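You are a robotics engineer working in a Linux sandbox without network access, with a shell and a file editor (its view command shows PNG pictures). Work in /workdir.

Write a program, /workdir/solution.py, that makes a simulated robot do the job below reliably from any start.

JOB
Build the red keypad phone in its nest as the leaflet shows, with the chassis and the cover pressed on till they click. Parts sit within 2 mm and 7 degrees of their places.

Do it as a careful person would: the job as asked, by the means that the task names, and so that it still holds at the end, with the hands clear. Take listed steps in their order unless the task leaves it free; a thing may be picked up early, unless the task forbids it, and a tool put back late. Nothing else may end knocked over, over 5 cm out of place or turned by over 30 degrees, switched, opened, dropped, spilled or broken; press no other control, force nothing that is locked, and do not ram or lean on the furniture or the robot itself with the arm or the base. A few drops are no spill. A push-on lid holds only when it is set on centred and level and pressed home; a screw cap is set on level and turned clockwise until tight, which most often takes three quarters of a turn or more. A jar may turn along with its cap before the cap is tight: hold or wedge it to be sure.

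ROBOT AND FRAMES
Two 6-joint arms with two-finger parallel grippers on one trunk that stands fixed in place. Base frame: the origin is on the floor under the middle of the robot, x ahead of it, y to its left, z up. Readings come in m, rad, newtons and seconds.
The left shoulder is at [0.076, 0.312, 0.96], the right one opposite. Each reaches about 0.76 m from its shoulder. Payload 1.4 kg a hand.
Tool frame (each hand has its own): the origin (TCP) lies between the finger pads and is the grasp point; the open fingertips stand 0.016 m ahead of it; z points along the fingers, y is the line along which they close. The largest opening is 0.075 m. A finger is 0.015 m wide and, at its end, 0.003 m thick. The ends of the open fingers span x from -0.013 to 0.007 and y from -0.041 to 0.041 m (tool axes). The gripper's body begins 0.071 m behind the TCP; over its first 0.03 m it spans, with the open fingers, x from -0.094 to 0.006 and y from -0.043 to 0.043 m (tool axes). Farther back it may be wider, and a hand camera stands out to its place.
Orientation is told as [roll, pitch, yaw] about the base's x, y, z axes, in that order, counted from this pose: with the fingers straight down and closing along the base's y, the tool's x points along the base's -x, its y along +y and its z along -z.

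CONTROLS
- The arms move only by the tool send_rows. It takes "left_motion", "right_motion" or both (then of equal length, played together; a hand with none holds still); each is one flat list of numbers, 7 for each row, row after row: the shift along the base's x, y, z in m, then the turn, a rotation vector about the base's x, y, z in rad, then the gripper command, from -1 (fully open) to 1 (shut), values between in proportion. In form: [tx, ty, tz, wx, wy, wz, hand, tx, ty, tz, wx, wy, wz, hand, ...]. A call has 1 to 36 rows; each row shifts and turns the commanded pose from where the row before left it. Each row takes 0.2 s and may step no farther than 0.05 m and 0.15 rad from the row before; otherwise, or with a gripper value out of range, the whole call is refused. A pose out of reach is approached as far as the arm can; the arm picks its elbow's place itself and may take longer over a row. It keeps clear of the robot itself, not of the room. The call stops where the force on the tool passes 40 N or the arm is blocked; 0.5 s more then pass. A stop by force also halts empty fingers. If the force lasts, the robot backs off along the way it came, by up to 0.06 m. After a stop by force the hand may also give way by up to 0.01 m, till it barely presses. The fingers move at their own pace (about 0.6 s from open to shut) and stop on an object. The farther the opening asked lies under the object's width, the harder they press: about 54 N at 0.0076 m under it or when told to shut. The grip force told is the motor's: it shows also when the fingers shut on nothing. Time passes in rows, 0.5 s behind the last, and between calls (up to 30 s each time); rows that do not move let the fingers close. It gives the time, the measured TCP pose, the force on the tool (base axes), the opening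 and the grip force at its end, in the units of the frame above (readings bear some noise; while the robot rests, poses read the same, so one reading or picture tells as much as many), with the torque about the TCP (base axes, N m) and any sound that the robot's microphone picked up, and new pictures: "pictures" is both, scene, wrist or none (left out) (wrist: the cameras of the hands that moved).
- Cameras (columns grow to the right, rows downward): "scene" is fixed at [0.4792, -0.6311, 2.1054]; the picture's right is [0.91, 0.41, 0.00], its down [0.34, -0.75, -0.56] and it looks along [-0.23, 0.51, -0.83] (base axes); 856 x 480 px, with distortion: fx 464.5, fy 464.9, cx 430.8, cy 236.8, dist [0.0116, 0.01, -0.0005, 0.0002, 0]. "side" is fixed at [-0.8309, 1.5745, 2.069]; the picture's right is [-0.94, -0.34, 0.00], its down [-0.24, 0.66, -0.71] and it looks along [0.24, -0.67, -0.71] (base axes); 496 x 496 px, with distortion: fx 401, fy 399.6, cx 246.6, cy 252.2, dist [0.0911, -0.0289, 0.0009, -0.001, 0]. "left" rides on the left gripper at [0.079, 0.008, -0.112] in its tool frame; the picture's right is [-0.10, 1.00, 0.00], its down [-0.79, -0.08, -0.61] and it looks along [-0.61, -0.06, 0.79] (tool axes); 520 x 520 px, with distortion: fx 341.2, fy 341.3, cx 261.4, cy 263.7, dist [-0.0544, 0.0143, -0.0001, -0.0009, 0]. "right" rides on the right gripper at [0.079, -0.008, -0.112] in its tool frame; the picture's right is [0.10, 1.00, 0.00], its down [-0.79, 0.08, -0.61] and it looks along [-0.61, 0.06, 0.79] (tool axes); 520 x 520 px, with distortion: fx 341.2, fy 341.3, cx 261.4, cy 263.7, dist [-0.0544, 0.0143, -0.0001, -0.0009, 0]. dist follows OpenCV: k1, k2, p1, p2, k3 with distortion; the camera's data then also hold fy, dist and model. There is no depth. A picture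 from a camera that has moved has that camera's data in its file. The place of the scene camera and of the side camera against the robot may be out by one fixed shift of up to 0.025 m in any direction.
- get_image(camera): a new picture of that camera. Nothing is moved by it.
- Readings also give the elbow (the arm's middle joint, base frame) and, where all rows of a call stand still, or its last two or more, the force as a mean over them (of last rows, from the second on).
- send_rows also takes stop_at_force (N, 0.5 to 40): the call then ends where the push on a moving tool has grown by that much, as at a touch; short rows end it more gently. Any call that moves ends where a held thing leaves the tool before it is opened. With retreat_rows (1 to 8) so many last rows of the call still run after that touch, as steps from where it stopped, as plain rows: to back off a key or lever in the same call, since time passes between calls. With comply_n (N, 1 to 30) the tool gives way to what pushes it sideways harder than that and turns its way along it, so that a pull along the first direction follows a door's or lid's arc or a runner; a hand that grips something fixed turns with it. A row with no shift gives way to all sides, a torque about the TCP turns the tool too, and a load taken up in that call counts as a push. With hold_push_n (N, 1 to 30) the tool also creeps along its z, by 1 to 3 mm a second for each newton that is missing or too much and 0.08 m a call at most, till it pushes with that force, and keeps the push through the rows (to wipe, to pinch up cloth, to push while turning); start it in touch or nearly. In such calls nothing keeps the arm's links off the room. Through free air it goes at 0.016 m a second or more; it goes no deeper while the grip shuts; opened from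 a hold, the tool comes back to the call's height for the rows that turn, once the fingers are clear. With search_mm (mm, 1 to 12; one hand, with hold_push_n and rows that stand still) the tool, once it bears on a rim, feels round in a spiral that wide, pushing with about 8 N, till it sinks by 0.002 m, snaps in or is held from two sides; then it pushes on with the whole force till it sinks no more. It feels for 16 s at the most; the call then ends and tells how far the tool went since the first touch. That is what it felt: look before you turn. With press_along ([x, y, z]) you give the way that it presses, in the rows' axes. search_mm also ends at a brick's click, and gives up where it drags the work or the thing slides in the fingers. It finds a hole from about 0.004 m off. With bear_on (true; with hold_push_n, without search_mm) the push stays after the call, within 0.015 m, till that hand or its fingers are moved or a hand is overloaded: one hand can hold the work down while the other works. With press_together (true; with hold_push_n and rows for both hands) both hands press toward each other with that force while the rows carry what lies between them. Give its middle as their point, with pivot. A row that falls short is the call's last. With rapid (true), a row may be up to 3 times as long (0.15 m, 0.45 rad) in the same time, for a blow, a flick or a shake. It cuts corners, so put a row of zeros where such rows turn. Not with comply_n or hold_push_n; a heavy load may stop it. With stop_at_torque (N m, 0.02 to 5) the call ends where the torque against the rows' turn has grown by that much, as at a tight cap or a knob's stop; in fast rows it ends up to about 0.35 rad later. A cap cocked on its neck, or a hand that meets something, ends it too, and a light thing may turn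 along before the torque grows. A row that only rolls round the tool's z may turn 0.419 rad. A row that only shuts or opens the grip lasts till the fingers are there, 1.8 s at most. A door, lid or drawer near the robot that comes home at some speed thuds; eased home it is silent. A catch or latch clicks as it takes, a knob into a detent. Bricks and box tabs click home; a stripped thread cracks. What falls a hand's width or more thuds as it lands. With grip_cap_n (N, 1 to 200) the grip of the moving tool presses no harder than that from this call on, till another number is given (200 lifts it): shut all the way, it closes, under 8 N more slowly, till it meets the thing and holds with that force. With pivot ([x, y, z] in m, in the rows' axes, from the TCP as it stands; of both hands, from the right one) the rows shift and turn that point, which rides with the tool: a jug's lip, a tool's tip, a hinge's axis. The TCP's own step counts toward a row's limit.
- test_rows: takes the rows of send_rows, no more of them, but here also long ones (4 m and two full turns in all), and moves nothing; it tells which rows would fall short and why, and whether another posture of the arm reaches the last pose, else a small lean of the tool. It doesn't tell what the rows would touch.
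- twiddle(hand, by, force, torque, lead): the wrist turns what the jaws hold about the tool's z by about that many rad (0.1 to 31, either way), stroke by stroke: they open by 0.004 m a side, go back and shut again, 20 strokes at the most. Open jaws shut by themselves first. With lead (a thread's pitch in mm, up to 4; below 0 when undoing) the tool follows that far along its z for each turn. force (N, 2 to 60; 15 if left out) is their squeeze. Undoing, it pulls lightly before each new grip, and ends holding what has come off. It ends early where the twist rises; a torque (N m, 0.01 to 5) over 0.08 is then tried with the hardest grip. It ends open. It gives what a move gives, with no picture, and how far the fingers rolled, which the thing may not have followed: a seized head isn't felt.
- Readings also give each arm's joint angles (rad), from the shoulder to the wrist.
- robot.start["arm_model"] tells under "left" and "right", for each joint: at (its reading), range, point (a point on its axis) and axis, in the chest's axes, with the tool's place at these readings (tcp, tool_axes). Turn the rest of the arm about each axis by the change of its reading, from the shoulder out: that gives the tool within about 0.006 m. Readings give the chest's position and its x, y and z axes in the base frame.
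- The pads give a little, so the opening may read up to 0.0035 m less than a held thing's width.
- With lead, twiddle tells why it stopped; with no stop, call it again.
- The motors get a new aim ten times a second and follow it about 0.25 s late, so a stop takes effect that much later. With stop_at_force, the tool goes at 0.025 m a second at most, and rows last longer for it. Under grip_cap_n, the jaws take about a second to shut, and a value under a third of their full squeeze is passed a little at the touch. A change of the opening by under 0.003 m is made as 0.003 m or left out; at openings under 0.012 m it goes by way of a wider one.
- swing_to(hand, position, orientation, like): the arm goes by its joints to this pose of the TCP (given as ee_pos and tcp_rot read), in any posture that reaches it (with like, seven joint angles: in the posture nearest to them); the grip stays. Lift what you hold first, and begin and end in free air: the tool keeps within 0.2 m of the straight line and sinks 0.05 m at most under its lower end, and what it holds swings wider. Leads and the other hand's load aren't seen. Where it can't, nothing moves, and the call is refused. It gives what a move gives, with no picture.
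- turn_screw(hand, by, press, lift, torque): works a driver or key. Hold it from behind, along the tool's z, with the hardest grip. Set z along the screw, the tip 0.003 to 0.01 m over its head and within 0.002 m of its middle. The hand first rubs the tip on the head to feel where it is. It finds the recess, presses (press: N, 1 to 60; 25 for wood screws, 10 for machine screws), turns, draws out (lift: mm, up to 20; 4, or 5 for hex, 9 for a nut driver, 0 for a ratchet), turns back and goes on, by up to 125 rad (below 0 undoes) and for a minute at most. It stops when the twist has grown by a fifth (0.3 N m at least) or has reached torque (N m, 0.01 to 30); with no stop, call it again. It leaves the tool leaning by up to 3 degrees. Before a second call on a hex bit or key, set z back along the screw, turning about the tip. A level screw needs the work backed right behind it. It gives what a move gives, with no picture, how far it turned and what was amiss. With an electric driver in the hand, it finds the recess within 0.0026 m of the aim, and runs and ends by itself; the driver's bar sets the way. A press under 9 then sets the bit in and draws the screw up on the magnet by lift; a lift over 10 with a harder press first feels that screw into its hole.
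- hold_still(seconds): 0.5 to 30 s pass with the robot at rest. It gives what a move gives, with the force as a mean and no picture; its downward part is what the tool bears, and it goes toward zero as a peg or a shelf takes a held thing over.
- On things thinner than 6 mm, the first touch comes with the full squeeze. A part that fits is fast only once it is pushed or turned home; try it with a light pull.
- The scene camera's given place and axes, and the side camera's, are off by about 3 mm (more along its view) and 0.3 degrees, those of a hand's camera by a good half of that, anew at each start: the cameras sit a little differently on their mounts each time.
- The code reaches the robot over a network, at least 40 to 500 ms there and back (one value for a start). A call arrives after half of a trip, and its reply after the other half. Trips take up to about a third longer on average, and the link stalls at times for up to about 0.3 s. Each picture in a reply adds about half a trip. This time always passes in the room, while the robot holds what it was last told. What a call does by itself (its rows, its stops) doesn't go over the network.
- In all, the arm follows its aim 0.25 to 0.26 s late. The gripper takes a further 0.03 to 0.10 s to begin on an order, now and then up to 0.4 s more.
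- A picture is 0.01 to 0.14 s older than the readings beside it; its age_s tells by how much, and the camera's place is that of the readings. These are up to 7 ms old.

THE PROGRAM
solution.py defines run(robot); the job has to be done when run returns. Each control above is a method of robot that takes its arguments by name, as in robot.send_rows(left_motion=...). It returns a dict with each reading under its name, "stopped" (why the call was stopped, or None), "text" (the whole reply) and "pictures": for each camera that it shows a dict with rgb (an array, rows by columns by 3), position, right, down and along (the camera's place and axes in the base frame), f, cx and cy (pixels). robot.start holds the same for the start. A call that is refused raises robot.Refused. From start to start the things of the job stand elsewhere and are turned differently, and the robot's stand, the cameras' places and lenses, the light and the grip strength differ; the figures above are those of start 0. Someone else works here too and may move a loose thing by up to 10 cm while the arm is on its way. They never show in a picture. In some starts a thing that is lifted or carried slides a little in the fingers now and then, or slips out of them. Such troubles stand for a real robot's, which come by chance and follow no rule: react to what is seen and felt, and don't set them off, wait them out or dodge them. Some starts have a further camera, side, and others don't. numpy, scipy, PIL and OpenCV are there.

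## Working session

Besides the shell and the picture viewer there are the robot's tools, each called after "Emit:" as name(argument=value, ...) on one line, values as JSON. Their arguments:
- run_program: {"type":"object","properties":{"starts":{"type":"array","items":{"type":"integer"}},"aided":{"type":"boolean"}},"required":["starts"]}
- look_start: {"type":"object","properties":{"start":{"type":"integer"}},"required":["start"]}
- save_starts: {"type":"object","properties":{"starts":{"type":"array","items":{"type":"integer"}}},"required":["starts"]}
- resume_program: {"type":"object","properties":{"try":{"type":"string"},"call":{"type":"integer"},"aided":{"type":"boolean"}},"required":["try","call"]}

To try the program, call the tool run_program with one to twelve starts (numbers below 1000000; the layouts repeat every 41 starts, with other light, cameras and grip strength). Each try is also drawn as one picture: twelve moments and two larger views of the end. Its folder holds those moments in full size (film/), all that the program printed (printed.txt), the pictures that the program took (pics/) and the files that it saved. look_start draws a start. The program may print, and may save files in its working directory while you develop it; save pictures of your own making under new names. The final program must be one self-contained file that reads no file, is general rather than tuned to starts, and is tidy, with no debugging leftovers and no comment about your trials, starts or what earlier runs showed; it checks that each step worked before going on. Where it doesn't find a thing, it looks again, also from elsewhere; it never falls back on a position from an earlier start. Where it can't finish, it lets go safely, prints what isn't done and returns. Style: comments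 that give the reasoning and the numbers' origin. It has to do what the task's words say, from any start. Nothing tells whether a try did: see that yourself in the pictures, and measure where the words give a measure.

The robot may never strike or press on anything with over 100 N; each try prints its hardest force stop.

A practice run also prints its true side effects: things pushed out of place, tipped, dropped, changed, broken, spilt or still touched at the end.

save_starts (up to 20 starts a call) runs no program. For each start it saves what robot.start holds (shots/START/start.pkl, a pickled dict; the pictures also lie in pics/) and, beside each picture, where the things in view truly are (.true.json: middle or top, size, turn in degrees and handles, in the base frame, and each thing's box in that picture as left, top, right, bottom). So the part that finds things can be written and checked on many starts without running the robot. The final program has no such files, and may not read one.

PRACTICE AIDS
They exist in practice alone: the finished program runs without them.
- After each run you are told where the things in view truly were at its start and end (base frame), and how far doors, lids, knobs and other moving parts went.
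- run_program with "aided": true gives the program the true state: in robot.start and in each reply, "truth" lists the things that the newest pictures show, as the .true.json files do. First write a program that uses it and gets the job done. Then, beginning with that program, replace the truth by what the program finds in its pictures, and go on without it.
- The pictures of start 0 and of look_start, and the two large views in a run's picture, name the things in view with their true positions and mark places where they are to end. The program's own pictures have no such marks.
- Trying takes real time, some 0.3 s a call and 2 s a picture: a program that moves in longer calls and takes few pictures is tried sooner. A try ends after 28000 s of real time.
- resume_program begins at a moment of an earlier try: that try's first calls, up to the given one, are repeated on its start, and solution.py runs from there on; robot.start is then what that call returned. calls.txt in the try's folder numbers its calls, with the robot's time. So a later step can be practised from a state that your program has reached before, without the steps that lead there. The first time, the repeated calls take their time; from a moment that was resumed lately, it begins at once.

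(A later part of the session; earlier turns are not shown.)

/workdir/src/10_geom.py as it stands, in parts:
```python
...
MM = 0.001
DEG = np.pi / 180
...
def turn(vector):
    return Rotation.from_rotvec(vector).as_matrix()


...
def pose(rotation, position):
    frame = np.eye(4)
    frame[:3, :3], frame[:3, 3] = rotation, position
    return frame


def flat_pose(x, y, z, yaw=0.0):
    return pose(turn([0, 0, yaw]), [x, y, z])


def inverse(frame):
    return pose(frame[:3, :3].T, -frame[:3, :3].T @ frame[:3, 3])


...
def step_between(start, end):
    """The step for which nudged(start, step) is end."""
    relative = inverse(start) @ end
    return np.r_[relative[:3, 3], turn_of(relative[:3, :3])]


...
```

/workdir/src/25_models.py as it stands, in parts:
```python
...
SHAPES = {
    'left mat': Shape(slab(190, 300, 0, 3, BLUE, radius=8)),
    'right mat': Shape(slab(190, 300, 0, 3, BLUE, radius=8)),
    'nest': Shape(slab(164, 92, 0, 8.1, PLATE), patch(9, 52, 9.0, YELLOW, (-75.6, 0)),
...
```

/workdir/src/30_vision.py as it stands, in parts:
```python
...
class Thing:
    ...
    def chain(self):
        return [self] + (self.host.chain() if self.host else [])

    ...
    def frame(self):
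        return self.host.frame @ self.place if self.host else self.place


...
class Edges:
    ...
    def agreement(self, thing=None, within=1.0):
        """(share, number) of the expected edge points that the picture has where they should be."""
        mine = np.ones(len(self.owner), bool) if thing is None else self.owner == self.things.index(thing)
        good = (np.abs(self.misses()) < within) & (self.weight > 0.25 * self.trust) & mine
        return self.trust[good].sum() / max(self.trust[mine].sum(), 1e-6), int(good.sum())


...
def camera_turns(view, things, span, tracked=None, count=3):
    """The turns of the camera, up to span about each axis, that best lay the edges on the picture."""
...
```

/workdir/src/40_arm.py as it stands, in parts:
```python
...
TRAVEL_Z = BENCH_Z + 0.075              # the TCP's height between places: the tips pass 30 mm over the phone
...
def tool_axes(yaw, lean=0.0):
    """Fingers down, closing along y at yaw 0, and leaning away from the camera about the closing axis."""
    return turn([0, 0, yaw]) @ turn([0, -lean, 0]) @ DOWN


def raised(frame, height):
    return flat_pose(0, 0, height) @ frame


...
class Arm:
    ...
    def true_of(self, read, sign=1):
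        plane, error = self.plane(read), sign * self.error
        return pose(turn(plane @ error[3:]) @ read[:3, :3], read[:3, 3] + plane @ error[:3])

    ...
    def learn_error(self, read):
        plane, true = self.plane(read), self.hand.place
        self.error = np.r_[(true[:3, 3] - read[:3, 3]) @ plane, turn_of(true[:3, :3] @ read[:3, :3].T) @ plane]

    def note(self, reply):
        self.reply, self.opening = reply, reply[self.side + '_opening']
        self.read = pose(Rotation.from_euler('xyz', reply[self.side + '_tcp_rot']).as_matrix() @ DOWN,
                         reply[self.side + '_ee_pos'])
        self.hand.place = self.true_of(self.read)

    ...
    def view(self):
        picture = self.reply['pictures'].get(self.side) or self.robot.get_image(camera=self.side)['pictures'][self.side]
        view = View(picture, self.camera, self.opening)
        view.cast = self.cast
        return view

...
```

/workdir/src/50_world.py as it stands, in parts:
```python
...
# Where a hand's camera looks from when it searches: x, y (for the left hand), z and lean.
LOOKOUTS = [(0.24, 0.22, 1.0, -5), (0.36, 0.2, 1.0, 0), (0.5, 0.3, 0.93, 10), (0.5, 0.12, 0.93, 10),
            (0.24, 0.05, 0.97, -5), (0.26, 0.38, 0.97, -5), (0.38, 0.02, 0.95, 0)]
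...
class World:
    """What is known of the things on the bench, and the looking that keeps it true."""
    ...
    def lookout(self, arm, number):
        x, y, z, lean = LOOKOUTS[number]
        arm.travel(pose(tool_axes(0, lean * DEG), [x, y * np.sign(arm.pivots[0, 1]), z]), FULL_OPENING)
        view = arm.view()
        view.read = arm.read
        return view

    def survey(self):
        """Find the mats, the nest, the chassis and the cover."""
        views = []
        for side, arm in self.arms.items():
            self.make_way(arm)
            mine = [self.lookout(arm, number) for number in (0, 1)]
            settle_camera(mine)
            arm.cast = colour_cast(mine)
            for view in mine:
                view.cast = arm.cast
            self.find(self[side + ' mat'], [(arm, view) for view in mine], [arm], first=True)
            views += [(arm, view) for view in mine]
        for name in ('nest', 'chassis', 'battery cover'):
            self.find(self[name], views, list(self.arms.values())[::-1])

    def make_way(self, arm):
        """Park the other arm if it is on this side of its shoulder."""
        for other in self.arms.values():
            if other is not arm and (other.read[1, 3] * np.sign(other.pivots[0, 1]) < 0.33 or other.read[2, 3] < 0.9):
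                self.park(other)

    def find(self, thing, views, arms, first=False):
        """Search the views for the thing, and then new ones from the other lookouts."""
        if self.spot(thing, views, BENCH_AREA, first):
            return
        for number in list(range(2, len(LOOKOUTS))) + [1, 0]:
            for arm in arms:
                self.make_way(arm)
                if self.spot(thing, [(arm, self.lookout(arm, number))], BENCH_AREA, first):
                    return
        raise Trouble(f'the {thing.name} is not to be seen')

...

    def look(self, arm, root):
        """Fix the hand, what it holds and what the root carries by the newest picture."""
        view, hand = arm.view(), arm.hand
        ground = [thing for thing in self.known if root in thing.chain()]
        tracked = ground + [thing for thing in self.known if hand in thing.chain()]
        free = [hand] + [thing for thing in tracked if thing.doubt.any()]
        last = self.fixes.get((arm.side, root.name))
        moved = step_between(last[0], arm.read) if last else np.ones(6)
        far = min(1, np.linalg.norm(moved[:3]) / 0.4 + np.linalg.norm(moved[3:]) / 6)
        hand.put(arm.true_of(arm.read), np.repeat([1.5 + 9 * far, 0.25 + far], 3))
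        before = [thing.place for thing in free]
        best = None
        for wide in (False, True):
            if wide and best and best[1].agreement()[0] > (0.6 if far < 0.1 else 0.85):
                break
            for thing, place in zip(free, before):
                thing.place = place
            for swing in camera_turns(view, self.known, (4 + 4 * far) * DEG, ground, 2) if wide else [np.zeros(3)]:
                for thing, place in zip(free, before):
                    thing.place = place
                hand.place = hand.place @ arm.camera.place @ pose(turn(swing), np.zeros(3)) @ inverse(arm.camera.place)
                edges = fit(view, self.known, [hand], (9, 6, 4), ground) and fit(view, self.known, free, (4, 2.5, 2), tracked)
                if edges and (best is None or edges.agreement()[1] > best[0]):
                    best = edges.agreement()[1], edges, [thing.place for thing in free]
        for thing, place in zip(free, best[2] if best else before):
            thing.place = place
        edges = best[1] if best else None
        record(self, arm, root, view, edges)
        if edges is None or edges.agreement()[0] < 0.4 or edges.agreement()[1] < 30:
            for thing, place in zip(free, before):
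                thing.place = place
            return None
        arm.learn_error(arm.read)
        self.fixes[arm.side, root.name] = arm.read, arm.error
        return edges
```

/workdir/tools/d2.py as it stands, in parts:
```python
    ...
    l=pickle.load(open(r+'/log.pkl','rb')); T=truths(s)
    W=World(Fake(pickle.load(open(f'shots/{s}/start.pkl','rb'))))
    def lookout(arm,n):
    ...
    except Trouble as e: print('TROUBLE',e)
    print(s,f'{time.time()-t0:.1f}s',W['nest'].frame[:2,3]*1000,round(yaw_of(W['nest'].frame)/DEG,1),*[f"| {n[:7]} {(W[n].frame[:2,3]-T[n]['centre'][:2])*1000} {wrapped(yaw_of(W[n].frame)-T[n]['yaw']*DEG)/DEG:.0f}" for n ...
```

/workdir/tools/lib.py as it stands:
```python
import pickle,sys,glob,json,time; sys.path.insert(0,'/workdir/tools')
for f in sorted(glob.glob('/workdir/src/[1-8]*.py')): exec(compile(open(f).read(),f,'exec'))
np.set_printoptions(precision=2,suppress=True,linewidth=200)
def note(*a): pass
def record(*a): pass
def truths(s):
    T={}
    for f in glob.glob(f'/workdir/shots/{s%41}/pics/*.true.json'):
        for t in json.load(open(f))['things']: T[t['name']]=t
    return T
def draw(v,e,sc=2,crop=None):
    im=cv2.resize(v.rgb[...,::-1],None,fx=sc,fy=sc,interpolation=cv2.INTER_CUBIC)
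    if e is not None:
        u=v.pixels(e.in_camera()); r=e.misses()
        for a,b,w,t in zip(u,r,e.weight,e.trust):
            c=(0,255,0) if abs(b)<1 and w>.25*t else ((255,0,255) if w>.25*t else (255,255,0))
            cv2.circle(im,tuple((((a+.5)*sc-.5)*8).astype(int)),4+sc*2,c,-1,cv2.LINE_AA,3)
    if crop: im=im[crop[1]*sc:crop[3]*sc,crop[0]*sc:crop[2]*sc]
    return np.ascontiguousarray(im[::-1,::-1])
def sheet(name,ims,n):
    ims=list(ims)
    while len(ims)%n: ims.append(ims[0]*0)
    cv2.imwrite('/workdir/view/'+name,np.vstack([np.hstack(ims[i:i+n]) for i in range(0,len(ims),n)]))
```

```bash
cd /workdir; python3 - <<'EOF'
s=open('/workdir/src/50_world.py').read()
s=s.replace("LOOKOUTS = [(0.24, 0.22, 1.0, -5), (0.36, 0.2, 1.0, 0), (0.5, 0.3, 0.93, 10), (0.5, 0.12, 0.93, 10),","LOOKOUTS = [(0.24, 0.22, 1.0, -5), (0.36, 0.2, 1.0, 0), (0.46, 0.24, 0.92, 0), (0.53, 0.33, 0.92, 12), (0.5, 0.12, 0.93, 10),")
s=s.replace("mine = [self.lookout(arm, number) for number in (0, 1)]","mine = [self.lookout(arm, number) for number in range(3)]")
s=s.replace("""            self.find(self[side + ' mat'], [(arm, view) for view in mine], [arm], first=True)
""","""            self.find(self[side + ' mat'], [(arm, view) for view in mine[:2]], [arm], first=True)
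            self.square_up(arm, self[side + ' mat'], mine)
""")
s=s.replace("list(range(2, len(LOOKOUTS))) + [1, 0]","list(range(3, len(LOOKOUTS))) + [2, 1, 0]")
s=s.replace('''    def make_way(self, arm):''','''    def square_up(self, arm, mat, views):
        """One picture can't tell a turned mat from a turned hand; the hand's way over the mat can."""
        seen = []
        for view in views:
            if self.fix(arm, mat, view, 0.7):
                seen.append((arm.hand.place, view.read))
        if len(seen) > 1:
            true, read = (np.array([complex(*frame[:2, 3]) for frame in frames]) for frames in zip(*seen))
            angle = np.angle(np.vdot(true - true.mean(), read - read.mean()))
            shift = read.mean() - true.mean() * np.exp(1j * angle)
            change = flat_pose(shift.real, shift.imag, 0, angle)
            mat.put(change @ mat.place, SURE)
            arm.hand.place = change @ seen[-1][0]
            arm.learn_error(seen[-1][1])
        arm.note(arm.reply)

    def make_way(self, arm):''')
s=s.replace("""        view = arm.view()
        view.read = arm.read
        return view
""","""        return arm.view()
""")
old=s[s.index("    def look(self, arm, root):"):]
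new='''    def look(self, arm, root):
        """Fix the hand, what it holds and what the root carries by the newest picture; None if it can't."""
        last = self.fixes.get((arm.side, root.name))
        moved = step_between(last[0], arm.read) if last else np.ones(6)
        edges = self.fix(arm, root, arm.view(), min(1, np.linalg.norm(moved[:3]) / 0.4 + np.linalg.norm(moved[3:]) / 6))
        if edges:
            arm.learn_error(arm.read)
            self.fixes[arm.side, root.name] = arm.read, arm.error
        return edges

    def fix(self, arm, root, view, far):
        """Fit a view; far (0 to 1) tells how far the hand has come since its error was last seen."""
        hand, lens = arm.hand, arm.camera.place
        ground = [thing for thing in self.known if root in thing.chain()]
        tracked = ground + [thing for thing in self.known if hand in thing.chain()]
        free = [hand] + [thing for thing in tracked if thing.doubt.any()]
        hand.put(arm.true_of(view.read), np.repeat([1.5 + 9 * far, 0.25 + far], 3))
        before = [thing.place for thing in free]

        def restore(places):
            for thing, place in zip(free, places):
                thing.place = place

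        def swings():
            yield np.zeros(3)
            if best is None or best[0][1] < (0.6 if far < 0.1 else 0.8):
                restore(before)
                yield from camera_turns(view, self.known, (4 + 4 * far) * DEG, ground, 2)

        best = None
        for swing in swings():
            restore(before)
            hand.place = hand.place @ lens @ pose(turn(swing), np.zeros(3)) @ inverse(lens)
            edges = fit(view, self.known, [hand], (9, 6, 4), ground) and fit(view, self.known, free, (3, 2.5, 2), tracked)
            if edges and (best is None or edges.agreement()[::-1] > best[0]):
                best = edges.agreement()[::-1], edges, [thing.place for thing in free]
        restore(best[2] if best else before)
        record(self, arm, root, view, best and best[1])
        if best is None or best[0][0] < 30 or best[0][1] < 0.4:
            restore(before)
            return None
        return best[1]
'''
s=s.replace(old,new)
open('/workdir/src/50_world.py','w').write(s)
s=open('/workdir/src/40_arm.py').read()
s=s.replace("        view.cast = self.cast\n","        view.cast, view.read = self.cast, self.read\n")
open('/workdir/src/40_arm.py','w').write(s)
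EOF
cat > src/60_plan.py <<'EOF'


# ---------------------------------------------------------------- the job

Step = namedtuple('Step', 'part host seat guide tip across squeeze')
# The leaflet's steps in order. seat: the part's place in its host (mm). guide: how far over the seat
# walls or pins begin to guide it. tip: the fingertips' height over its underside, chosen to clear
# the pocket's wall. across: the axes along which the fingers have room beside it. squeeze: in N.
STEPS = [
    Step('face shell', 'nest', (0, 0, 8.1), 3.3, 1.0, 'y', 20),
    Step('microphone', 'face shell', (53.9, 0, 1.9), 2, 2.2, 'xy', 15),
    Step('earpiece', 'face shell', (-52.4, 0, 1.9), 2, 2.2, 'xy', 15),
    Step('keypad', 'face shell', (24.3, 0, 1.9), 2, 2.2, 'y', 15),
    Step('display', 'face shell', (-23.1, 0, 1.9), 2, 2.2, 'y', 15),
    Step('main board', 'face shell', (0, 0, 7.5), 2.5, -1.5, 'y', 15),
    Step('chassis', 'face shell', (0, 0, 4.5), 4, 2.5, 'y', 25),
    Step('vibration motor', 'chassis', (-17.7, 0, 7.1), 2, 2.0, 'y', 15),
    Step('torch lamp', 'chassis', (-50.4, 15.6, 7.1), 2, 2.4, 'xy', 15),
    Step('camera', 'chassis', (-50.4, -8.0, 7.1), 2, 2.2, 'x', 15),
    Step('aerial', 'chassis', (53.5, 0, 7.1), 2, 2.4, 'xy', 15),
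    Step('loudspeaker', 'chassis', (-32.8, 0, 7.1), 2, 2.4, 'y', 15),
    Step('test card', 'chassis', (-2.8, 0, 11), 1, -0.8, 'xy', 5),
    Step('small battery', 'chassis', (27.7, 0, 7.1), 2, 2.6, 'y', 20),
    Step('battery cover', 'chassis', (0, 0, 7.1), 3, 2.5, 'y', 25),
]
Grip = namedtuple('Grip', 'arm hold width cost')


def hold_on(shape, yaw, lean, tip):
    """The hand's frame in a part's frame, with the fingers' patch of contact at the part's middle."""
    x, z = (values.ravel() for values in np.meshgrid(np.arange(-20, 5.5, 0.2), np.arange(15.1, 0, -0.2)))
    # The inner face of a finger: a straight front edge, a flat end and a slanting back edge.
    face = np.c_[x, 0 * x, z][x > -6.3 - 0.73 * (15.1 - z)] * MM
    axes = tool_axes(yaw, lean)
    face = face @ axes.T
    lift = tip - face[:, 2].min()
    touching = (face[:, 2] + lift >= 0) & (face[:, 2] + lift <= shape.high[0, 2])
    return pose(axes, [*-face[touching, :2].mean(0), lift])


def grips(arms, shape, start, goal, across, tip):
    """The grips, best first, with which a hand reaches a part both at the start and at the goal."""
    found = []
    for arm in arms:
        for quarter in range(4):
            # At yaw 0 the fingers close along the part's y.
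            if 'yx'[quarter % 2] not in across:
                continue
            for lean in (0, 5, -5, 10, -10, 15, 20, -20, 25, 30, 35, 40):
                hold = hold_on(shape, quarter * np.pi / 2, lean * DEG, tip)
                ends = [frame @ hold for frame in (start, goal)]
                room = 1
                for end in ends + [raised(end, TRAVEL_Z + 0.005 - end[2, 3]) for end in ends]:
                    room = min(room, arm.room(end)) if room > 0.07 else room
                if room > 0.07:
                    cost = (lean / 15) ** 2 + 0.1 / room
                    found.append(Grip(arm, hold, shape.size[1 - quarter % 2], cost))
    return sorted(found, key=lambda grip: grip.cost)
EOF
sed -i '1s/^/from collections import namedtuple\n\n/' src/10_geom.py
cat > tools/d3.py <<'EOF'
import lib; from lib import *
class Fake:
    def __init__(s,st): s.start=st
NEST={0:(480,59),1:(432,108),10:(492,55),12:(391,-41),2:(385,8),3:(384,61),33:(492,8),5:(390,12),6:(392,-90),7:(438,11),8:(390,-88),9:(450,-35),4:(384,10)}
for s,(nx,ny) in NEST.items():
    T=truths(s); W=World(Fake(pickle.load(open(f'shots/{s}/start.pkl','rb'))))
    for m,ref in(('left mat','main board'),('right mat','small battery')):
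        W[m].place=flat_pose(*T[ref]['centre'][:2],BENCH_Z,T[ref]['yaw']*DEG)@flat_pose(*(-np.array(KITS[m][ref])*MM),0)
    for n in('chassis','battery cover'): W[n].place=flat_pose(*T[n]['centre'][:2],BENCH_Z,T[n]['yaw']*DEG)
    W['nest'].place=flat_pose(nx*MM,ny*MM,BENCH_Z,-np.pi/2); out=[]; t0=time.time()
    for st in STEPS:
        p=W[st.part]; goal=W[st.host].frame@flat_pose(*np.array(st.seat)*MM)
        g=grips(W.arms.values(),p.shape,p.frame,goal,st.across,st.tip*MM)
        if g: h=g[0].hold; out.append(f"{st.part.split()[-1][:4]}:{g[0].arm.side[0]}{'x' if abs(h[0,1])>.5 else 'y'}{np.arcsin(h[2,0])/DEG*-1:.0f}")
        else: out.append(f"{st.part.split()[-1][:4]}:NONE")
        p.put(flat_pose(*np.array(st.seat)*MM),SURE,W[st.host])
    print(f'{s:2d} {time.time()-t0:.0f}s',' '.join(out))
EOF
python3 tools/d3.py
```

```text
 0 8s shel:ly-0 micr:lx10 earp:ly-10 keyp:ly5 disp:ly-0 boar:ly-0 chas:ly10 moto:NONE lamp:rx35 came:rx30 aeri:rx15 loud:ry30 card:rx25 batt:ry20 cove:NONE
 1 8s shel:ly-5 micr:ly-0 earp:ly-0 keyp:ly-0 disp:ly-0 boar:ly-0 chas:ly-0 moto:NONE lamp:rx40 came:lx35 aeri:ry10 loud:ry30 card:rx25 batt:ry15 cove:ly5
10 9s shel:ly5 micr:lx15 earp:ly-5 keyp:ly10 disp:ly5 boar:ly5 chas:ly5 moto:NONE lamp:rx40 came:rx35 aeri:rx15 loud:ry35 card:rx25 batt:ry20 cove:ly40
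12 9s shel:ly5 micr:lx10 earp:ly-0 keyp:ly5 disp:ly-0 boar:ly5 chas:ry-5 moto:ry-0 lamp:ry-0 came:rx-0 aeri:ry-0 loud:ry-0 card:ry-0 batt:ry-0 cove:NONE
 2 8s shel:ly-0 micr:ly5 earp:ly-0 keyp:ly-0 disp:ly-0 boar:ly-0 chas:ry-0 moto:ry-0 lamp:rx5 came:rx5 aeri:ry-0 loud:ry5 card:ry-0 batt:ry-0 cove:NONE
 3 9s shel:ly-0 micr:ly-0 earp:ly-0 keyp:ly-0 disp:ly-0 boar:ly-0 chas:ry5 moto:ry10 lamp:ry15 came:rx15 aeri:ry-0 loud:ry10 card:rx5 batt:ry-0 cove:ry5
33 8s shel:ly15 micr:lx20 earp:lx20 keyp:ly20 disp:ly10 boar:ly15 chas:ry15 moto:NONE lamp:rx30 came:rx25 aeri:ry5 loud:ry25 card:rx15 batt:ry10 cove:NONE
 5 10s shel:ly-0 micr:lx5 earp:ly-0 keyp:ly-0 disp:ly-0 boar:ly-0 chas:ly-0 moto:ry-0 lamp:rx10 came:rx5 aeri:ry-0 loud:ry5 card:ry-0 batt:ry-0 cove:ry-0
 6 9s shel:ry5 micr:ly20 earp:lx5 keyp:ly15 disp:ly5 boar:ly10 chas:ry-0 moto:ry-0 lamp:ry-0 came:rx-0 aeri:rx-0 loud:ry-0 card:rx-0 batt:ry-0 cove:ry-0
 7 8s shel:ly5 micr:ly10 earp:ly-0 keyp:ly5 disp:ly-0 boar:ly5 chas:ly5 moto:ry35 lamp:rx20 came:rx20 aeri:ry-0 loud:ry10 card:rx15 batt:ry5 cove:ry5
 8 8s shel:ry-0 micr:ly20 earp:lx5 keyp:ly15 disp:ly5 boar:ry5 chas:ry-0 moto:ry-0 lamp:ry-0 came:rx-0 aeri:rx-0 loud:ry-0 card:rx-0 batt:ry-0 cove:ry-0
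 9 8s shel:ry10 micr:lx25 earp:ly5 keyp:ly15 disp:ly5 boar:ly10 chas:ry-0 moto:ry5 lamp:rx10 came:rx5 aeri:ry-0 loud:ry5 card:ry-0 batt:ry-0 cove:ly10
 4 8s shel:ly-0 micr:lx5 earp:ly-0 keyp:ly-0 disp:ly-0 boar:ly-0 chas:ly-0 moto:ry-0 lamp:rx5 came:rx5 aeri:ry-0 loud:ry5 card:ry-0 batt:ry-0 cove:ly15
```

```bash
cd /workdir && ls && wc -l src/* tools/* && cat src/10_geom.py src/20_shapes.py
```

```text
pics
runs
shots
solution.py
src
start0
tools
view
    61 src/10_geom.py
    81 src/20_shapes.py
    43 src/25_models.py
   253 src/30_vision.py
   118 src/35_find.py
   178 src/40_arm.py
   171 src/50_world.py
    58 src/60_plan.py
     9 tools/a1.py
    18 tools/a2.py
    16 tools/a3.py
    10 tools/a4.py
    17 tools/a5.py
    13 tools/a6.py
    17 tools/a7.py
     7 tools/b1.py
    10 tools/b2.py
    17 tools/b3.py
    54 tools/ba.pkl
    82 tools/ba.py
    28 tools/boot.py
   231 tools/c1.pkl
    25 tools/c1.py
    11 tools/c2.py
    19 tools/c3.py
    27 tools/c4.py
    13 tools/c5.py
    13 tools/c6.py
     7 tools/c7.py
    14 tools/c8.py
    23 tools/d1.py
    17 tools/d2.py
    17 tools/d3.py
    65 tools/dev.py
    54 tools/explib.py
    14 tools/fing.pkl
    66 tools/fing.py
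    30 tools/kin.py
    23 tools/lib.py
    21 tools/plot.py
  1951 total
from collections import namedtuple

import cv2
import numpy as np
from scipy.spatial.transform import Rotation

MM = 0.001
DEG = np.pi / 180


# ---------------------------------------------------------------- geometry

def turn(vector):
    return Rotation.from_rotvec(vector).as_matrix()


def turn_of(matrix):
    return Rotation.from_matrix(matrix).as_rotvec()


def pose(rotation, position):
    frame = np.eye(4)
    frame[:3, :3], frame[:3, 3] = rotation, position
    return frame


def flat_pose(x, y, z, yaw=0.0):
    return pose(turn([0, 0, yaw]), [x, y, z])


def inverse(frame):
    return pose(frame[:3, :3].T, -frame[:3, :3].T @ frame[:3, 3])


def apply(frame, points):
    return np.asarray(points) @ frame[:3, :3].T + frame[:3, 3]


def nudged(frame, step):
    """The frame after a shift step[:3] and a turn step[3:] in its own axes."""
    return frame @ pose(turn(step[3:]), step[:3])


def step_between(start, end):
    """The step for which nudged(start, step) is end."""
    relative = inverse(start) @ end
    return np.r_[relative[:3, 3], turn_of(relative[:3, :3])]


def yaw_of(frame):
    return np.arctan2(frame[1, 0], frame[0, 0])


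def wrapped(angle):
    return (angle + np.pi) % (2 * np.pi) - np.pi



def nearest_turn(matrix):
    left, _, right = np.linalg.svd(matrix)
    return left @ right

# ------------------------------------------------------------------ shapes

BENCH_Z = 0.740
BENCH, BLUE, NAVY, TEAL = (195, 180, 145), (75, 170, 210), (55, 85, 165), (45, 120, 115)
RED, ORANGE, YELLOW, GREEN = (185, 55, 50), (230, 135, 45), (235, 195, 55), (45, 125, 65)
WHITE, STEEL, PLATE, GREY = (228, 228, 218), (195, 192, 185), (165, 165, 165), (140, 142, 150)
SMOKE, SLATE, BLACK = (70, 65, 65), (60, 60, 60), (40, 40, 42)
GOLD, BRASS = (215, 170, 70), (140, 105, 35)
SIDE_SHADE = 0.6


def slab(length, width, z0, z1, colour, at=(0, 0), radius=0.0, wall=np.inf, trust=1.0):
    """An upright block; with a wall it is open at the top, like a tray."""
    x, y = at
    return dict(low=(x - length / 2, y - width / 2, z0), high=(x + length / 2, y + width / 2, z1),
                colour=colour, radius=radius, wall=wall, trust=trust)


def patch(length, width, z, colour, at=(0, 0), radius=0.0, trust=1.0):
    return slab(length, width, z, z + 0.02, colour, at, radius, trust=trust)


def disc(diameter, z, colour, at=(0, 0), trust=1.0):
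    return patch(diameter, diameter, z, colour, at, diameter / 2, trust)


class Shape:
    """Upright blocks with rounded corners, and points along their upper and lower rims."""

    def __init__(self, *blocks):
        self.low, self.high, self.radius, self.wall = (np.array([b[key] for b in blocks], float) * MM
                                                       for key in ('low', 'high', 'radius', 'wall'))
        self.colour = np.array([b['colour'] for b in blocks], float)
        self.middle = (self.low + self.high)[:, :2] / 2
        self.straight = (self.high - self.low)[:, :2] / 2 - self.radius[:, None]
        self.size = self.high.max(0) - self.low.min(0)
        rows = []
        for number, entry in enumerate(blocks):
            low, high = self.low[number, 2], self.high[number, 2]
            # A lower rim lies in its own shadow and is the less sure one.
            rims = [(high, 1.0)] + [(low, 0.4)] * int(high - low > 0.6 * MM)
            for height, trust in rims * (entry['trust'] > 0):
                for spot, along, spacing in self.rim(number):
                    rows.append([*spot, height, *along, 0, spacing, trust * entry['trust'], number])
        rows = np.array(rows)
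        self.points, self.along, self.spacing, self.trust = rows[:, :3], rows[:, 3:6], rows[:, 6], rows[:, 7]
        self.block = rows[:, 8].astype(int)
        self.lot = (np.arange(len(rows)) * 0.618034) % 1

    def rim(self, number):
        middle, straight, radius = self.middle[number], self.straight[number], self.radius[number]
        spacing = np.clip((straight.max() + radius) / 12, 1 * MM, 4 * MM)
        for quarter in range(4):
            out = np.round([np.cos(quarter * np.pi / 2), np.sin(quarter * np.pi / 2)])
            along = np.array([-out[1], out[0]])
            half = straight @ np.abs(along) - (0.6 * MM if radius == 0 else 0)
            count = int(2 * half / spacing + 0.7)
            for share in (np.arange(count) + 0.5) / max(count, 1):
                yield middle + out * (straight + radius) + along * half * (2 * share - 1), along, spacing
            count = int(radius * np.pi / 2 / spacing + 0.3)
            for angle in (np.arange(count) + 0.5) / max(count, 1) * np.pi / 2:
                ray = out * np.cos(angle) + along * np.sin(angle)
                yield middle + (out + along) * straight + ray * radius, (-ray[1], ray[0]), spacing


FINGER_PIECES = [
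    [(5.4, 0, 15.1), (-6.3, 0, 15.1), (6.3, 2.5, 15.6), (-6.3, 2.5, 15.1), (6.4, 7.4, -12.2), (6.4, 0, -12.2),
     (-26.2, 0, -12.2)],
    [(6.4, 7.4, -12.2), (6.4, 0, -12.2), (-26.2, 0, -12.2), (6.8, 25.5, -57), (6.8, 0, -57), (-58, 0, -57),
     (-20, 27, -57)]]
FINGER_OUTLINE = [(5.39, 0, 15.09), (-6.28, 0, 15.08), (-35.6, 0, -25), (6.26, 2.51, 15.56), (6.35, 7.35, -12.16),
                  (6.74, 20.63, -45)]
BODY_BELOW = 0.29


def finger_points(points, side, opening):
    points = np.array(points, float) * MM
    points[:, 1] = side * (points[:, 1] + opening / 2)
    return points
```

```bash
cd /workdir && cat src/25_models.py
```

```text
# The parts as measured in close pictures, in mm. A part's x runs from the earpiece end of the
# phone to its microphone end, and its origin is the middle of its underside.
SHAPES = {
    'left mat': Shape(slab(190, 300, 0, 3, BLUE, radius=8)),
    'right mat': Shape(slab(190, 300, 0, 3, BLUE, radius=8)),
    'nest': Shape(slab(164, 92, 0, 8.1, PLATE), patch(9, 52, 9.0, YELLOW, (-75.6, 0)),
                  *[slab(25, 5, 8.1, 11.4, BLACK, (x * 55.1, y * 30.1)) for x in (-1, 1) for y in (-1, 1)],
                  *[slab(4.9, 16.4, 8.1, 11.4, BLACK, (x * 65.25, y * 19.6)) for x in (-1, 1) for y in (-1, 1)]),
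    'face shell': Shape(slab(124, 54, 0, 4.5, RED, radius=8, wall=1.5),
                        patch(34.9, 33.9, 2.3, SMOKE, (-23.35, 0), 1), patch(2.9, 11.9, 2.3, SMOKE, (-53.3, 0), 1.4),
                        *[patch(6.65, 11.8, 2.3, SMOKE, (7.5 + 8.19 * row, y), 1.2)
                          for row in range(5) for y in (-13, 0, 13)]),
    'earpiece': Shape(slab(10, 18, 0, 4.5, BLACK), patch(8, 15.5, 5.2, STEEL)),
    'microphone': Shape(slab(9, 13, 0, 5, ORANGE), disc(5.6, 5.5, STEEL)),
    'display': Shape(slab(42, 40, 0, 5.2, STEEL), patch(15.7, 18, 5.55, ORANGE, (13.3, 0)),
                     patch(3, 14, 5.7, BLACK, (7, 0))),
    'keypad': Shape(slab(44, 42, 0, 4.6, WHITE), patch(3, 24, 5.3, GREEN, (-20, 0))),
    'main board': Shape(slab(116, 47, 0, 1.55, GREEN), patch(32, 30, 3.4, STEEL, (-26, 0)),
                        patch(18, 21, 3.35, STEEL, (17, -6.5)), patch(7.5, 8.5, 3.1, STEEL, (54, 0))),
    'chassis': Shape(slab(124, 54, 0, 7.1, GREY, radius=8), slab(17.6, 27.5, 7.1, 11, SLATE, (-2.8, 0)),
                     slab(17.7, 27.6, 11, 11.9, STEEL, (-2.8, 0), wall=0.9),
                     *[patch(1.7, 2.7, 11.5, GOLD, (x, y)) for x in (-5.4, -2.8, -0.2) for y in (-4, 4)],
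                     *[patch(3.3, 2.1, 7.5, GOLD, (10.3, y)) for y in (-4, 0, 4)]),
    'vibration motor': Shape(slab(9, 16, 0, 4.1, BRASS), patch(5.2, 13, 4.6, PLATE, radius=1)),
    'torch lamp': Shape(slab(11, 9, 0, 5.45, WHITE), disc(4.4, 6, YELLOW)),
    'camera': Shape(slab(13, 13, 0, 5, BLACK)),
    'aerial': Shape(slab(7, 30, 0, 5.6, ORANGE)),
    'loudspeaker': Shape(slab(15, 24, 0, 5.4, NAVY), patch(10, 19, 5.9, SLATE, radius=3.5)),
    'test card': Shape(slab(15, 25, 0, 0.55, TEAL), patch(15, 16.8, 0.9, YELLOW, (0, -4.1))),
    'small battery': Shape(slab(38, 44, 0, 6, BLACK), patch(7.2, 40.3, 6.4, YELLOW, (-13.5, 0))),
    'battery cover': Shape(slab(124, 54, 0, 8.1, RED, radius=8), disc(6.8, 9, WHITE, (-50.6, 15.55)),
                           disc(9, 9, SMOKE, (-50.65, -8.1))),
}

# Each mat is a kit tray: its parts lie on risers at these spots, 10 mm over the bench.
RISER_TOP = 10
KITS = {'left mat': {'face shell': (0, -108.2), 'main board': (0, -22.3), 'display': (-42, 55.8),
                     'keypad': (42, 55.8), 'earpiece': (-42, 121.7), 'microphone': (42, 121.8)},
        'right mat': {'small battery': (-56.2, 52), 'aerial': (6, 52), 'loudspeaker': (58.2, 52),
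                      'camera': (-66.1, 120), 'torch lamp': (-22.1, 120.1), 'vibration motor': (22.1, 120.2),
                      'test card': (66.2, 120)}}
```

```bash
cd /workdir && cat src/30_vision.py
```

```text
# ------------------------------------------------------------------ seeing

SURE = (0, 0, 0, 0, 0, 0)


class Thing:
    """A rigid thing: its shape, and its place in the frame of its host.

    The host is what carries it (a mat, the nest, the chassis, a hand), or None for what lies
    on the bench. Pictures may move the place away from the expected one as far as the doubt
    allows: the standard deviations of three shifts (mm) and three turns (degrees), in its own axes.
    """

    def __init__(self, name, shape, place, doubt=SURE, host=None):
        self.name, self.shape = name, shape
        self.put(place, doubt, host)

    def put(self, place, doubt, host=None):
        self.place, self.expected, self.host = place, place, host
        self.doubt = np.array(doubt, float) * [MM, MM, MM, DEG, DEG, DEG]

    def chain(self):
        return [self] + (self.host.chain() if self.host else [])

    @property
    def frame(self):
        return self.host.frame @ self.place if self.host else self.place


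class View:
    """One picture of a hand's camera; the camera is a Thing riding on the hand."""

    def __init__(self, picture, camera, opening):
        self.camera, self.opening, self.cast = camera, opening, np.zeros(3)
        self.rgb = picture['rgb']
        self.size = np.array(self.rgb.shape[1::-1])
        self.focal = np.array([picture['f'], picture.get('fy', picture['f'])])
        self.centre = np.array([picture['cx'], picture['cy']])
        self.dist = np.array(picture.get('dist', np.zeros(5)), float)
        self.smooth = cv2.GaussianBlur(self.rgb.astype(np.float32), (0, 0), 0.6)
        self.free = self.free_of_hand()

    def pixels(self, points):
        """Where points, given in the camera's axes, show in the picture."""
        depth = np.maximum(points[..., 2], 1e-3)
        x, y = np.clip(points[..., 0] / depth, -2, 2), np.clip(points[..., 1] / depth, -2, 2)
        k1, k2, p1, p2, k3 = self.dist
        r2 = x * x + y * y
        gain = 1 + r2 * (k1 + r2 * (k2 + r2 * k3))
        bent = np.stack([x * gain + 2 * p1 * x * y + p2 * (r2 + 2 * x * x),
                         y * gain + p1 * (r2 + 2 * y * y) + 2 * p2 * x * y], -1)
        return bent * self.focal + self.centre

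    def project(self, points):
        return self.pixels(apply(inverse(self.camera.frame), points))

    def free_of_hand(self, margin=3):
        """Mask of the pixels that neither fingers nor gripper body hide."""
        hidden = np.zeros(self.rgb.shape[:2], np.uint8)
        for side in (-1, 1):
            for piece in FINGER_PIECES:
                corners = finger_points(piece, side, self.opening)
                outline = self.pixels(apply(inverse(self.camera.place), corners))
                cv2.fillConvexPoly(hidden, cv2.convexHull(np.round(outline).astype(np.int32)), 1)
        hidden[int(self.centre[1] + BODY_BELOW * self.focal[1]):] = 1
        hidden[[0, -1]] = hidden[:, [0, -1]] = 1
        return cv2.dilate(hidden, np.ones((2 * margin + 1,) * 2, np.uint8)) == 0

    def shows(self, pixels):
        index = np.clip(np.round(pixels), 0, self.size - 1).astype(int)
        return self.free[index[..., 1], index[..., 0]]

    def colours(self, pixels):
        grid = pixels.astype(np.float32)
        return cv2.remap(self.smooth, grid[..., 0], grid[..., 1], cv2.INTER_CUBIC,
                         borderMode=cv2.BORDER_REPLICATE)


def cast(things, origin, rays):
    """Trace rays through the things' blocks: (length, colour, thing index) of the first hits."""
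    length = np.where(rays[:, 2] < 0, (BENCH_Z - origin[2]) / np.minimum(rays[:, 2], -1e-6), 1e3)
    colour = np.tile(np.array(BENCH, float), (len(rays), 1))
    owner = np.full(len(rays), -1)
    for number, thing in enumerate(things):
        shape, back = thing.shape, inverse(thing.frame)
        start = apply(back, origin)
        local = rays @ back[:3, :3].T
        rate = 1 / np.where(np.abs(local) < 1e-9, 1e-9, local)
        a, b = (shape.low.min(0) - start) * rate, (shape.high.max(0) - start) * rate
        near = np.nonzero(np.minimum(a, b).max(1) <= np.maximum(a, b).min(1))[0]
        if not len(near):
            continue
        a, b = (shape.low - start) * rate[near, None], (shape.high - start) * rate[near, None]
        entries = np.minimum(a, b)
        entry, leave = entries.max(2), np.maximum(a, b).min(2)
        on_top = entries[..., 2] == entry
        # How far inside the rounded outline the ray is, on entering and on leaving a block.
        inside = []
        for way in (entry, leave):
            beyond = np.abs(start[:2] + way[..., None] * local[near, None, :2] - shape.middle) - shape.straight
            outside = np.maximum(beyond, 0)
            inside.append(shape.radius - np.hypot(outside[..., 0], outside[..., 1]) - np.minimum(beyond.max(2), 0))
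        hits = (entry <= leave) & (entry > 0) & (np.maximum(*inside) > -1e-7)
        hollow = inside[0] > shape.wall
        on_top = np.where(hollow, inside[1] > 1e-6, on_top)
        entry = np.where(hits, np.where(hollow, leave, entry), np.inf)
        block, rows = entry.argmin(1), np.arange(len(near))
        first = entry[rows, block] < length[near]
        rows, block, near = rows[first], block[first], near[first]
        length[near], owner[near] = entry[rows, block], number
        colour[near] = shape.colour[block] * np.where(on_top[rows, block], 1, SIDE_SHADE)[:, None]
    return length, colour, owner


class Edges:
    """The points of the things' edges that a view should show, with the colour step at each."""

    def __init__(self, view, things, tracked=None):
        self.view, self.things = view, things
        camera = view.camera.frame
        found = []
        for number, thing in enumerate(things):
            if tracked is not None and thing not in tracked:
                continue
            shape, to_camera = thing.shape, inverse(camera) @ thing.frame
            points = apply(to_camera, shape.points)
            pixels = view.pixels(points)
            along = view.pixels(apply(to_camera, shape.points + shape.along * shape.spacing[:, None])) - pixels
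            spacing = np.linalg.norm(along, axis=1) + 1e-9
            # About one point in 3.5 px: closer ones would only repeat each other.
            keep = (points[:, 2] > 0.03) & view.shows(pixels) & (shape.lot < spacing / 3.5)
            normal = along[keep, ::-1] / spacing[keep, None] * [-1, 1]
            found.append((np.full(keep.sum(), number), np.nonzero(keep)[0], points[keep], normal))
        owner, index, points, normal = (np.concatenate(column) for column in zip(*found))
        across = np.array([-2.2, -0.7, 0.7, 2.2])
        rays = np.repeat((points / points[:, 2:])[:, None], 4, 1)
        rays[..., :2] += normal[:, None] * across[:, None] / view.focal
        depth, colour, hit = cast(things, camera[:3, 3], rays.reshape(-1, 3) @ camera[:3, :3].T)
        depth, colour, hit = depth.reshape(-1, 4), colour.reshape(-1, 4, 3), hit.reshape(-1, 4)
        step = colour[:, 2] - colour[:, 1]
        strength = np.linalg.norm(step, axis=1)
        seen = (hit[:, 1:3] == owner[:, None]).any(1) & (depth[:, 1:3].min(1) > points[:, 2] - 1.5 * MM)
        # A second edge right beside this one would pull it off its place.
        beside = np.linalg.norm(colour[:, [0, 3]] - colour[:, [1, 2]], axis=2).max(1)
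        keep = seen & (strength > 45) & (beside < 0.6 * strength)
        self.owner, self.index, self.normal = owner[keep], index[keep], normal[keep]
        self.step = step[keep] / strength[keep, None]
        self.trust = np.minimum(strength[keep] / 120, 1) / (1 + 3 * beside[keep] / strength[keep])
        self.local = np.zeros((len(self.owner), 3))
        for number in np.unique(self.owner):
            mine = self.owner == number
            self.local[mine] = things[number].shape.points[self.index[mine]]
            self.trust[mine] *= things[number].shape.trust[self.index[mine]]

    def in_camera(self):
        points, back = np.zeros_like(self.local), inverse(self.view.camera.frame)
        for number in np.unique(self.owner):
            mine = self.owner == number
            points[mine] = apply(back @ self.things[number].frame, self.local[mine])
        return points

    def search(self, reach):
        """Find each edge in the picture, up to reach pixels to either side."""
        pixels = self.view.pixels(self.in_camera())
        across = np.arange(-reach - 1, reach + 1.01, 0.5)
        line = pixels[:, None] + self.normal[:, None] * across[:, None]
        sideways = (self.normal[:, ::-1] * [1, -1])[:, None]
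        profile = sum(self.view.colours(line + sideways * shift) for shift in (-1, 0, 1)) / 3
        slope = profile[:, 2:] - profile[:, :-2]
        size = np.linalg.norm(slope, axis=2) + 1e-6
        match = (slope * self.step[:, None]).sum(2) / size
        score = size * np.clip(0.3 + match, 0, 1)
        middle = score[:, 1:-1]
        peaks = (middle >= score[:, :-2]) & (middle > score[:, 2:]) & self.view.shows(line[:, 2:-2])
        ranked = np.sqrt(middle) * peaks * np.exp(-0.5 * (across[2:-2] / reach) ** 2)
        best, rows = ranked.argmax(1) + 1, np.arange(len(pixels))
        before, peak, after = score[rows, best - 1], score[rows, best], score[rows, best + 1]
        fine = np.clip(0.25 * (before - after) / np.minimum(before - 2 * peak + after, -1e-6), -0.5, 0.5)
        self.found = pixels + self.normal * (across[best + 1] + fine)[:, None]
        self.weight = self.trust * (ranked.max(1) > 0) * np.clip((peak - 4) / 16, 0, 1)

    def misses(self):
        return ((self.view.pixels(self.in_camera()) - self.found) * self.normal).sum(1)

    def slopes(self, free):
        """How each miss changes with a step of each of the free things."""
        camera, points = self.view.camera, self.in_camera()
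        push = np.c_[self.normal * self.view.focal, np.zeros(len(points))] / points[:, 2:]
        push[:, 2] = -(push[:, :2] * points[:, :2]).sum(1) / points[:, 2]
        columns = []
        for thing in free:
            moved = np.array([thing in other.chain() for other in self.things], float)[self.owner]
            moved -= thing in camera.chain()
            to_thing = inverse(thing.frame) @ camera.frame
            local_push = push @ to_thing[:3, :3].T * moved[:, None]
            columns += [local_push, np.cross(apply(to_thing, points), local_push)]
        return np.hstack(columns)

    def agreement(self, thing=None, within=1.0):
        """(share, number) of the expected edge points that the picture has where they should be."""
        mine = np.ones(len(self.owner), bool) if thing is None else self.owner == self.things.index(thing)
        good = (np.abs(self.misses()) < within) & (self.weight > 0.25 * self.trust) & mine
        return self.trust[good].sum() / max(self.trust[mine].sum(), 1e-6), int(good.sum())


def fit(view, things, free, reaches, tracked=None):
    """Move the free things, within their doubt, till the edges lie on those of the picture."""
    firmness = np.concatenate([1 / np.maximum(thing.doubt, 1e-7) ** 2 for thing in free])
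    for number, reach in enumerate(reaches):
        if number == 0 or reaches[number - 1] > 3:
            edges = Edges(view, things, tracked)
        if len(edges.owner) < 8:
            return None
        edges.search(reach)
        for scale in (reach / 2, reach / 3, reach / 4):
            misses, slopes = edges.misses(), edges.slopes(free)
            # Neighbouring points err together, so each counts as if it were good to a pixel only.
            weight = edges.weight / (1 + (misses / scale) ** 2) ** 2 / max(1, reach / 3) ** 2
            off = np.concatenate([step_between(thing.expected, thing.place) for thing in free])
            normal = slopes.T @ (slopes * weight[:, None]) + np.diag(firmness)
            steps = -np.linalg.solve(normal, slopes.T @ (weight * misses) + firmness * off)
            for thing, step in zip(free, steps.reshape(-1, 6)):
                thing.place = nudged(thing.place, step)
    edges.spread = np.linalg.inv(normal)
    return edges


def camera_turns(view, things, span, tracked=None, count=3):
    """The turns of the camera, up to span about each axis, that best lay the edges on the picture."""
    edges = Edges(view, things, tracked)
    if len(edges.owner) < 8:
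        return []
    pick = np.argsort(-edges.trust * (1 + np.cos(np.arange(len(edges.trust)) * 2.4)))[:220]
    blurred = cv2.GaussianBlur(view.smooth, (0, 0), 2.5)
    slope = np.dstack([cv2.Sobel(blurred, -1, 1, 0), cv2.Sobel(blurred, -1, 0, 1)]) / 8
    slope *= view.free[..., None] / (np.linalg.norm(slope, axis=2, keepdims=True) + 3)
    wanted = (edges.normal[pick, :, None] * edges.step[pick, None]).reshape(-1, 6).astype(np.float32)
    points = edges.in_camera()[pick].astype(np.float32)
    # 0.8 degrees are 5 px, the width of the blurred edges; a roll moves them half as far.
    tilts, rolls = (np.arange(-round(span / step), round(span / step) + 1) * step
                    for step in (0.8 * DEG, 1.6 * DEG))
    turns = np.stack(np.meshgrid(tilts, tilts, rolls), -1).reshape(-1, 3)
    scores = []
    for batch in np.array_split(turns, len(rolls)):
        index = view.pixels(points @ turn(batch).astype(np.float32))
        index = np.clip(np.round(index), 0, view.size - 1).astype(int)
        scores.append(np.maximum(np.einsum('tpc,pc->tp', slope[index[..., 1], index[..., 0]], wanted), 0).sum(1))
    scores, best = np.concatenate(scores), []
    while len(best) < count and scores.max() > 0:
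        best.append(turns[scores.argmax()])
        scores[np.linalg.norm((turns - best[-1]) * [1, 1, 0.5], axis=1) < 1.7 * DEG] = 0
    return best
```

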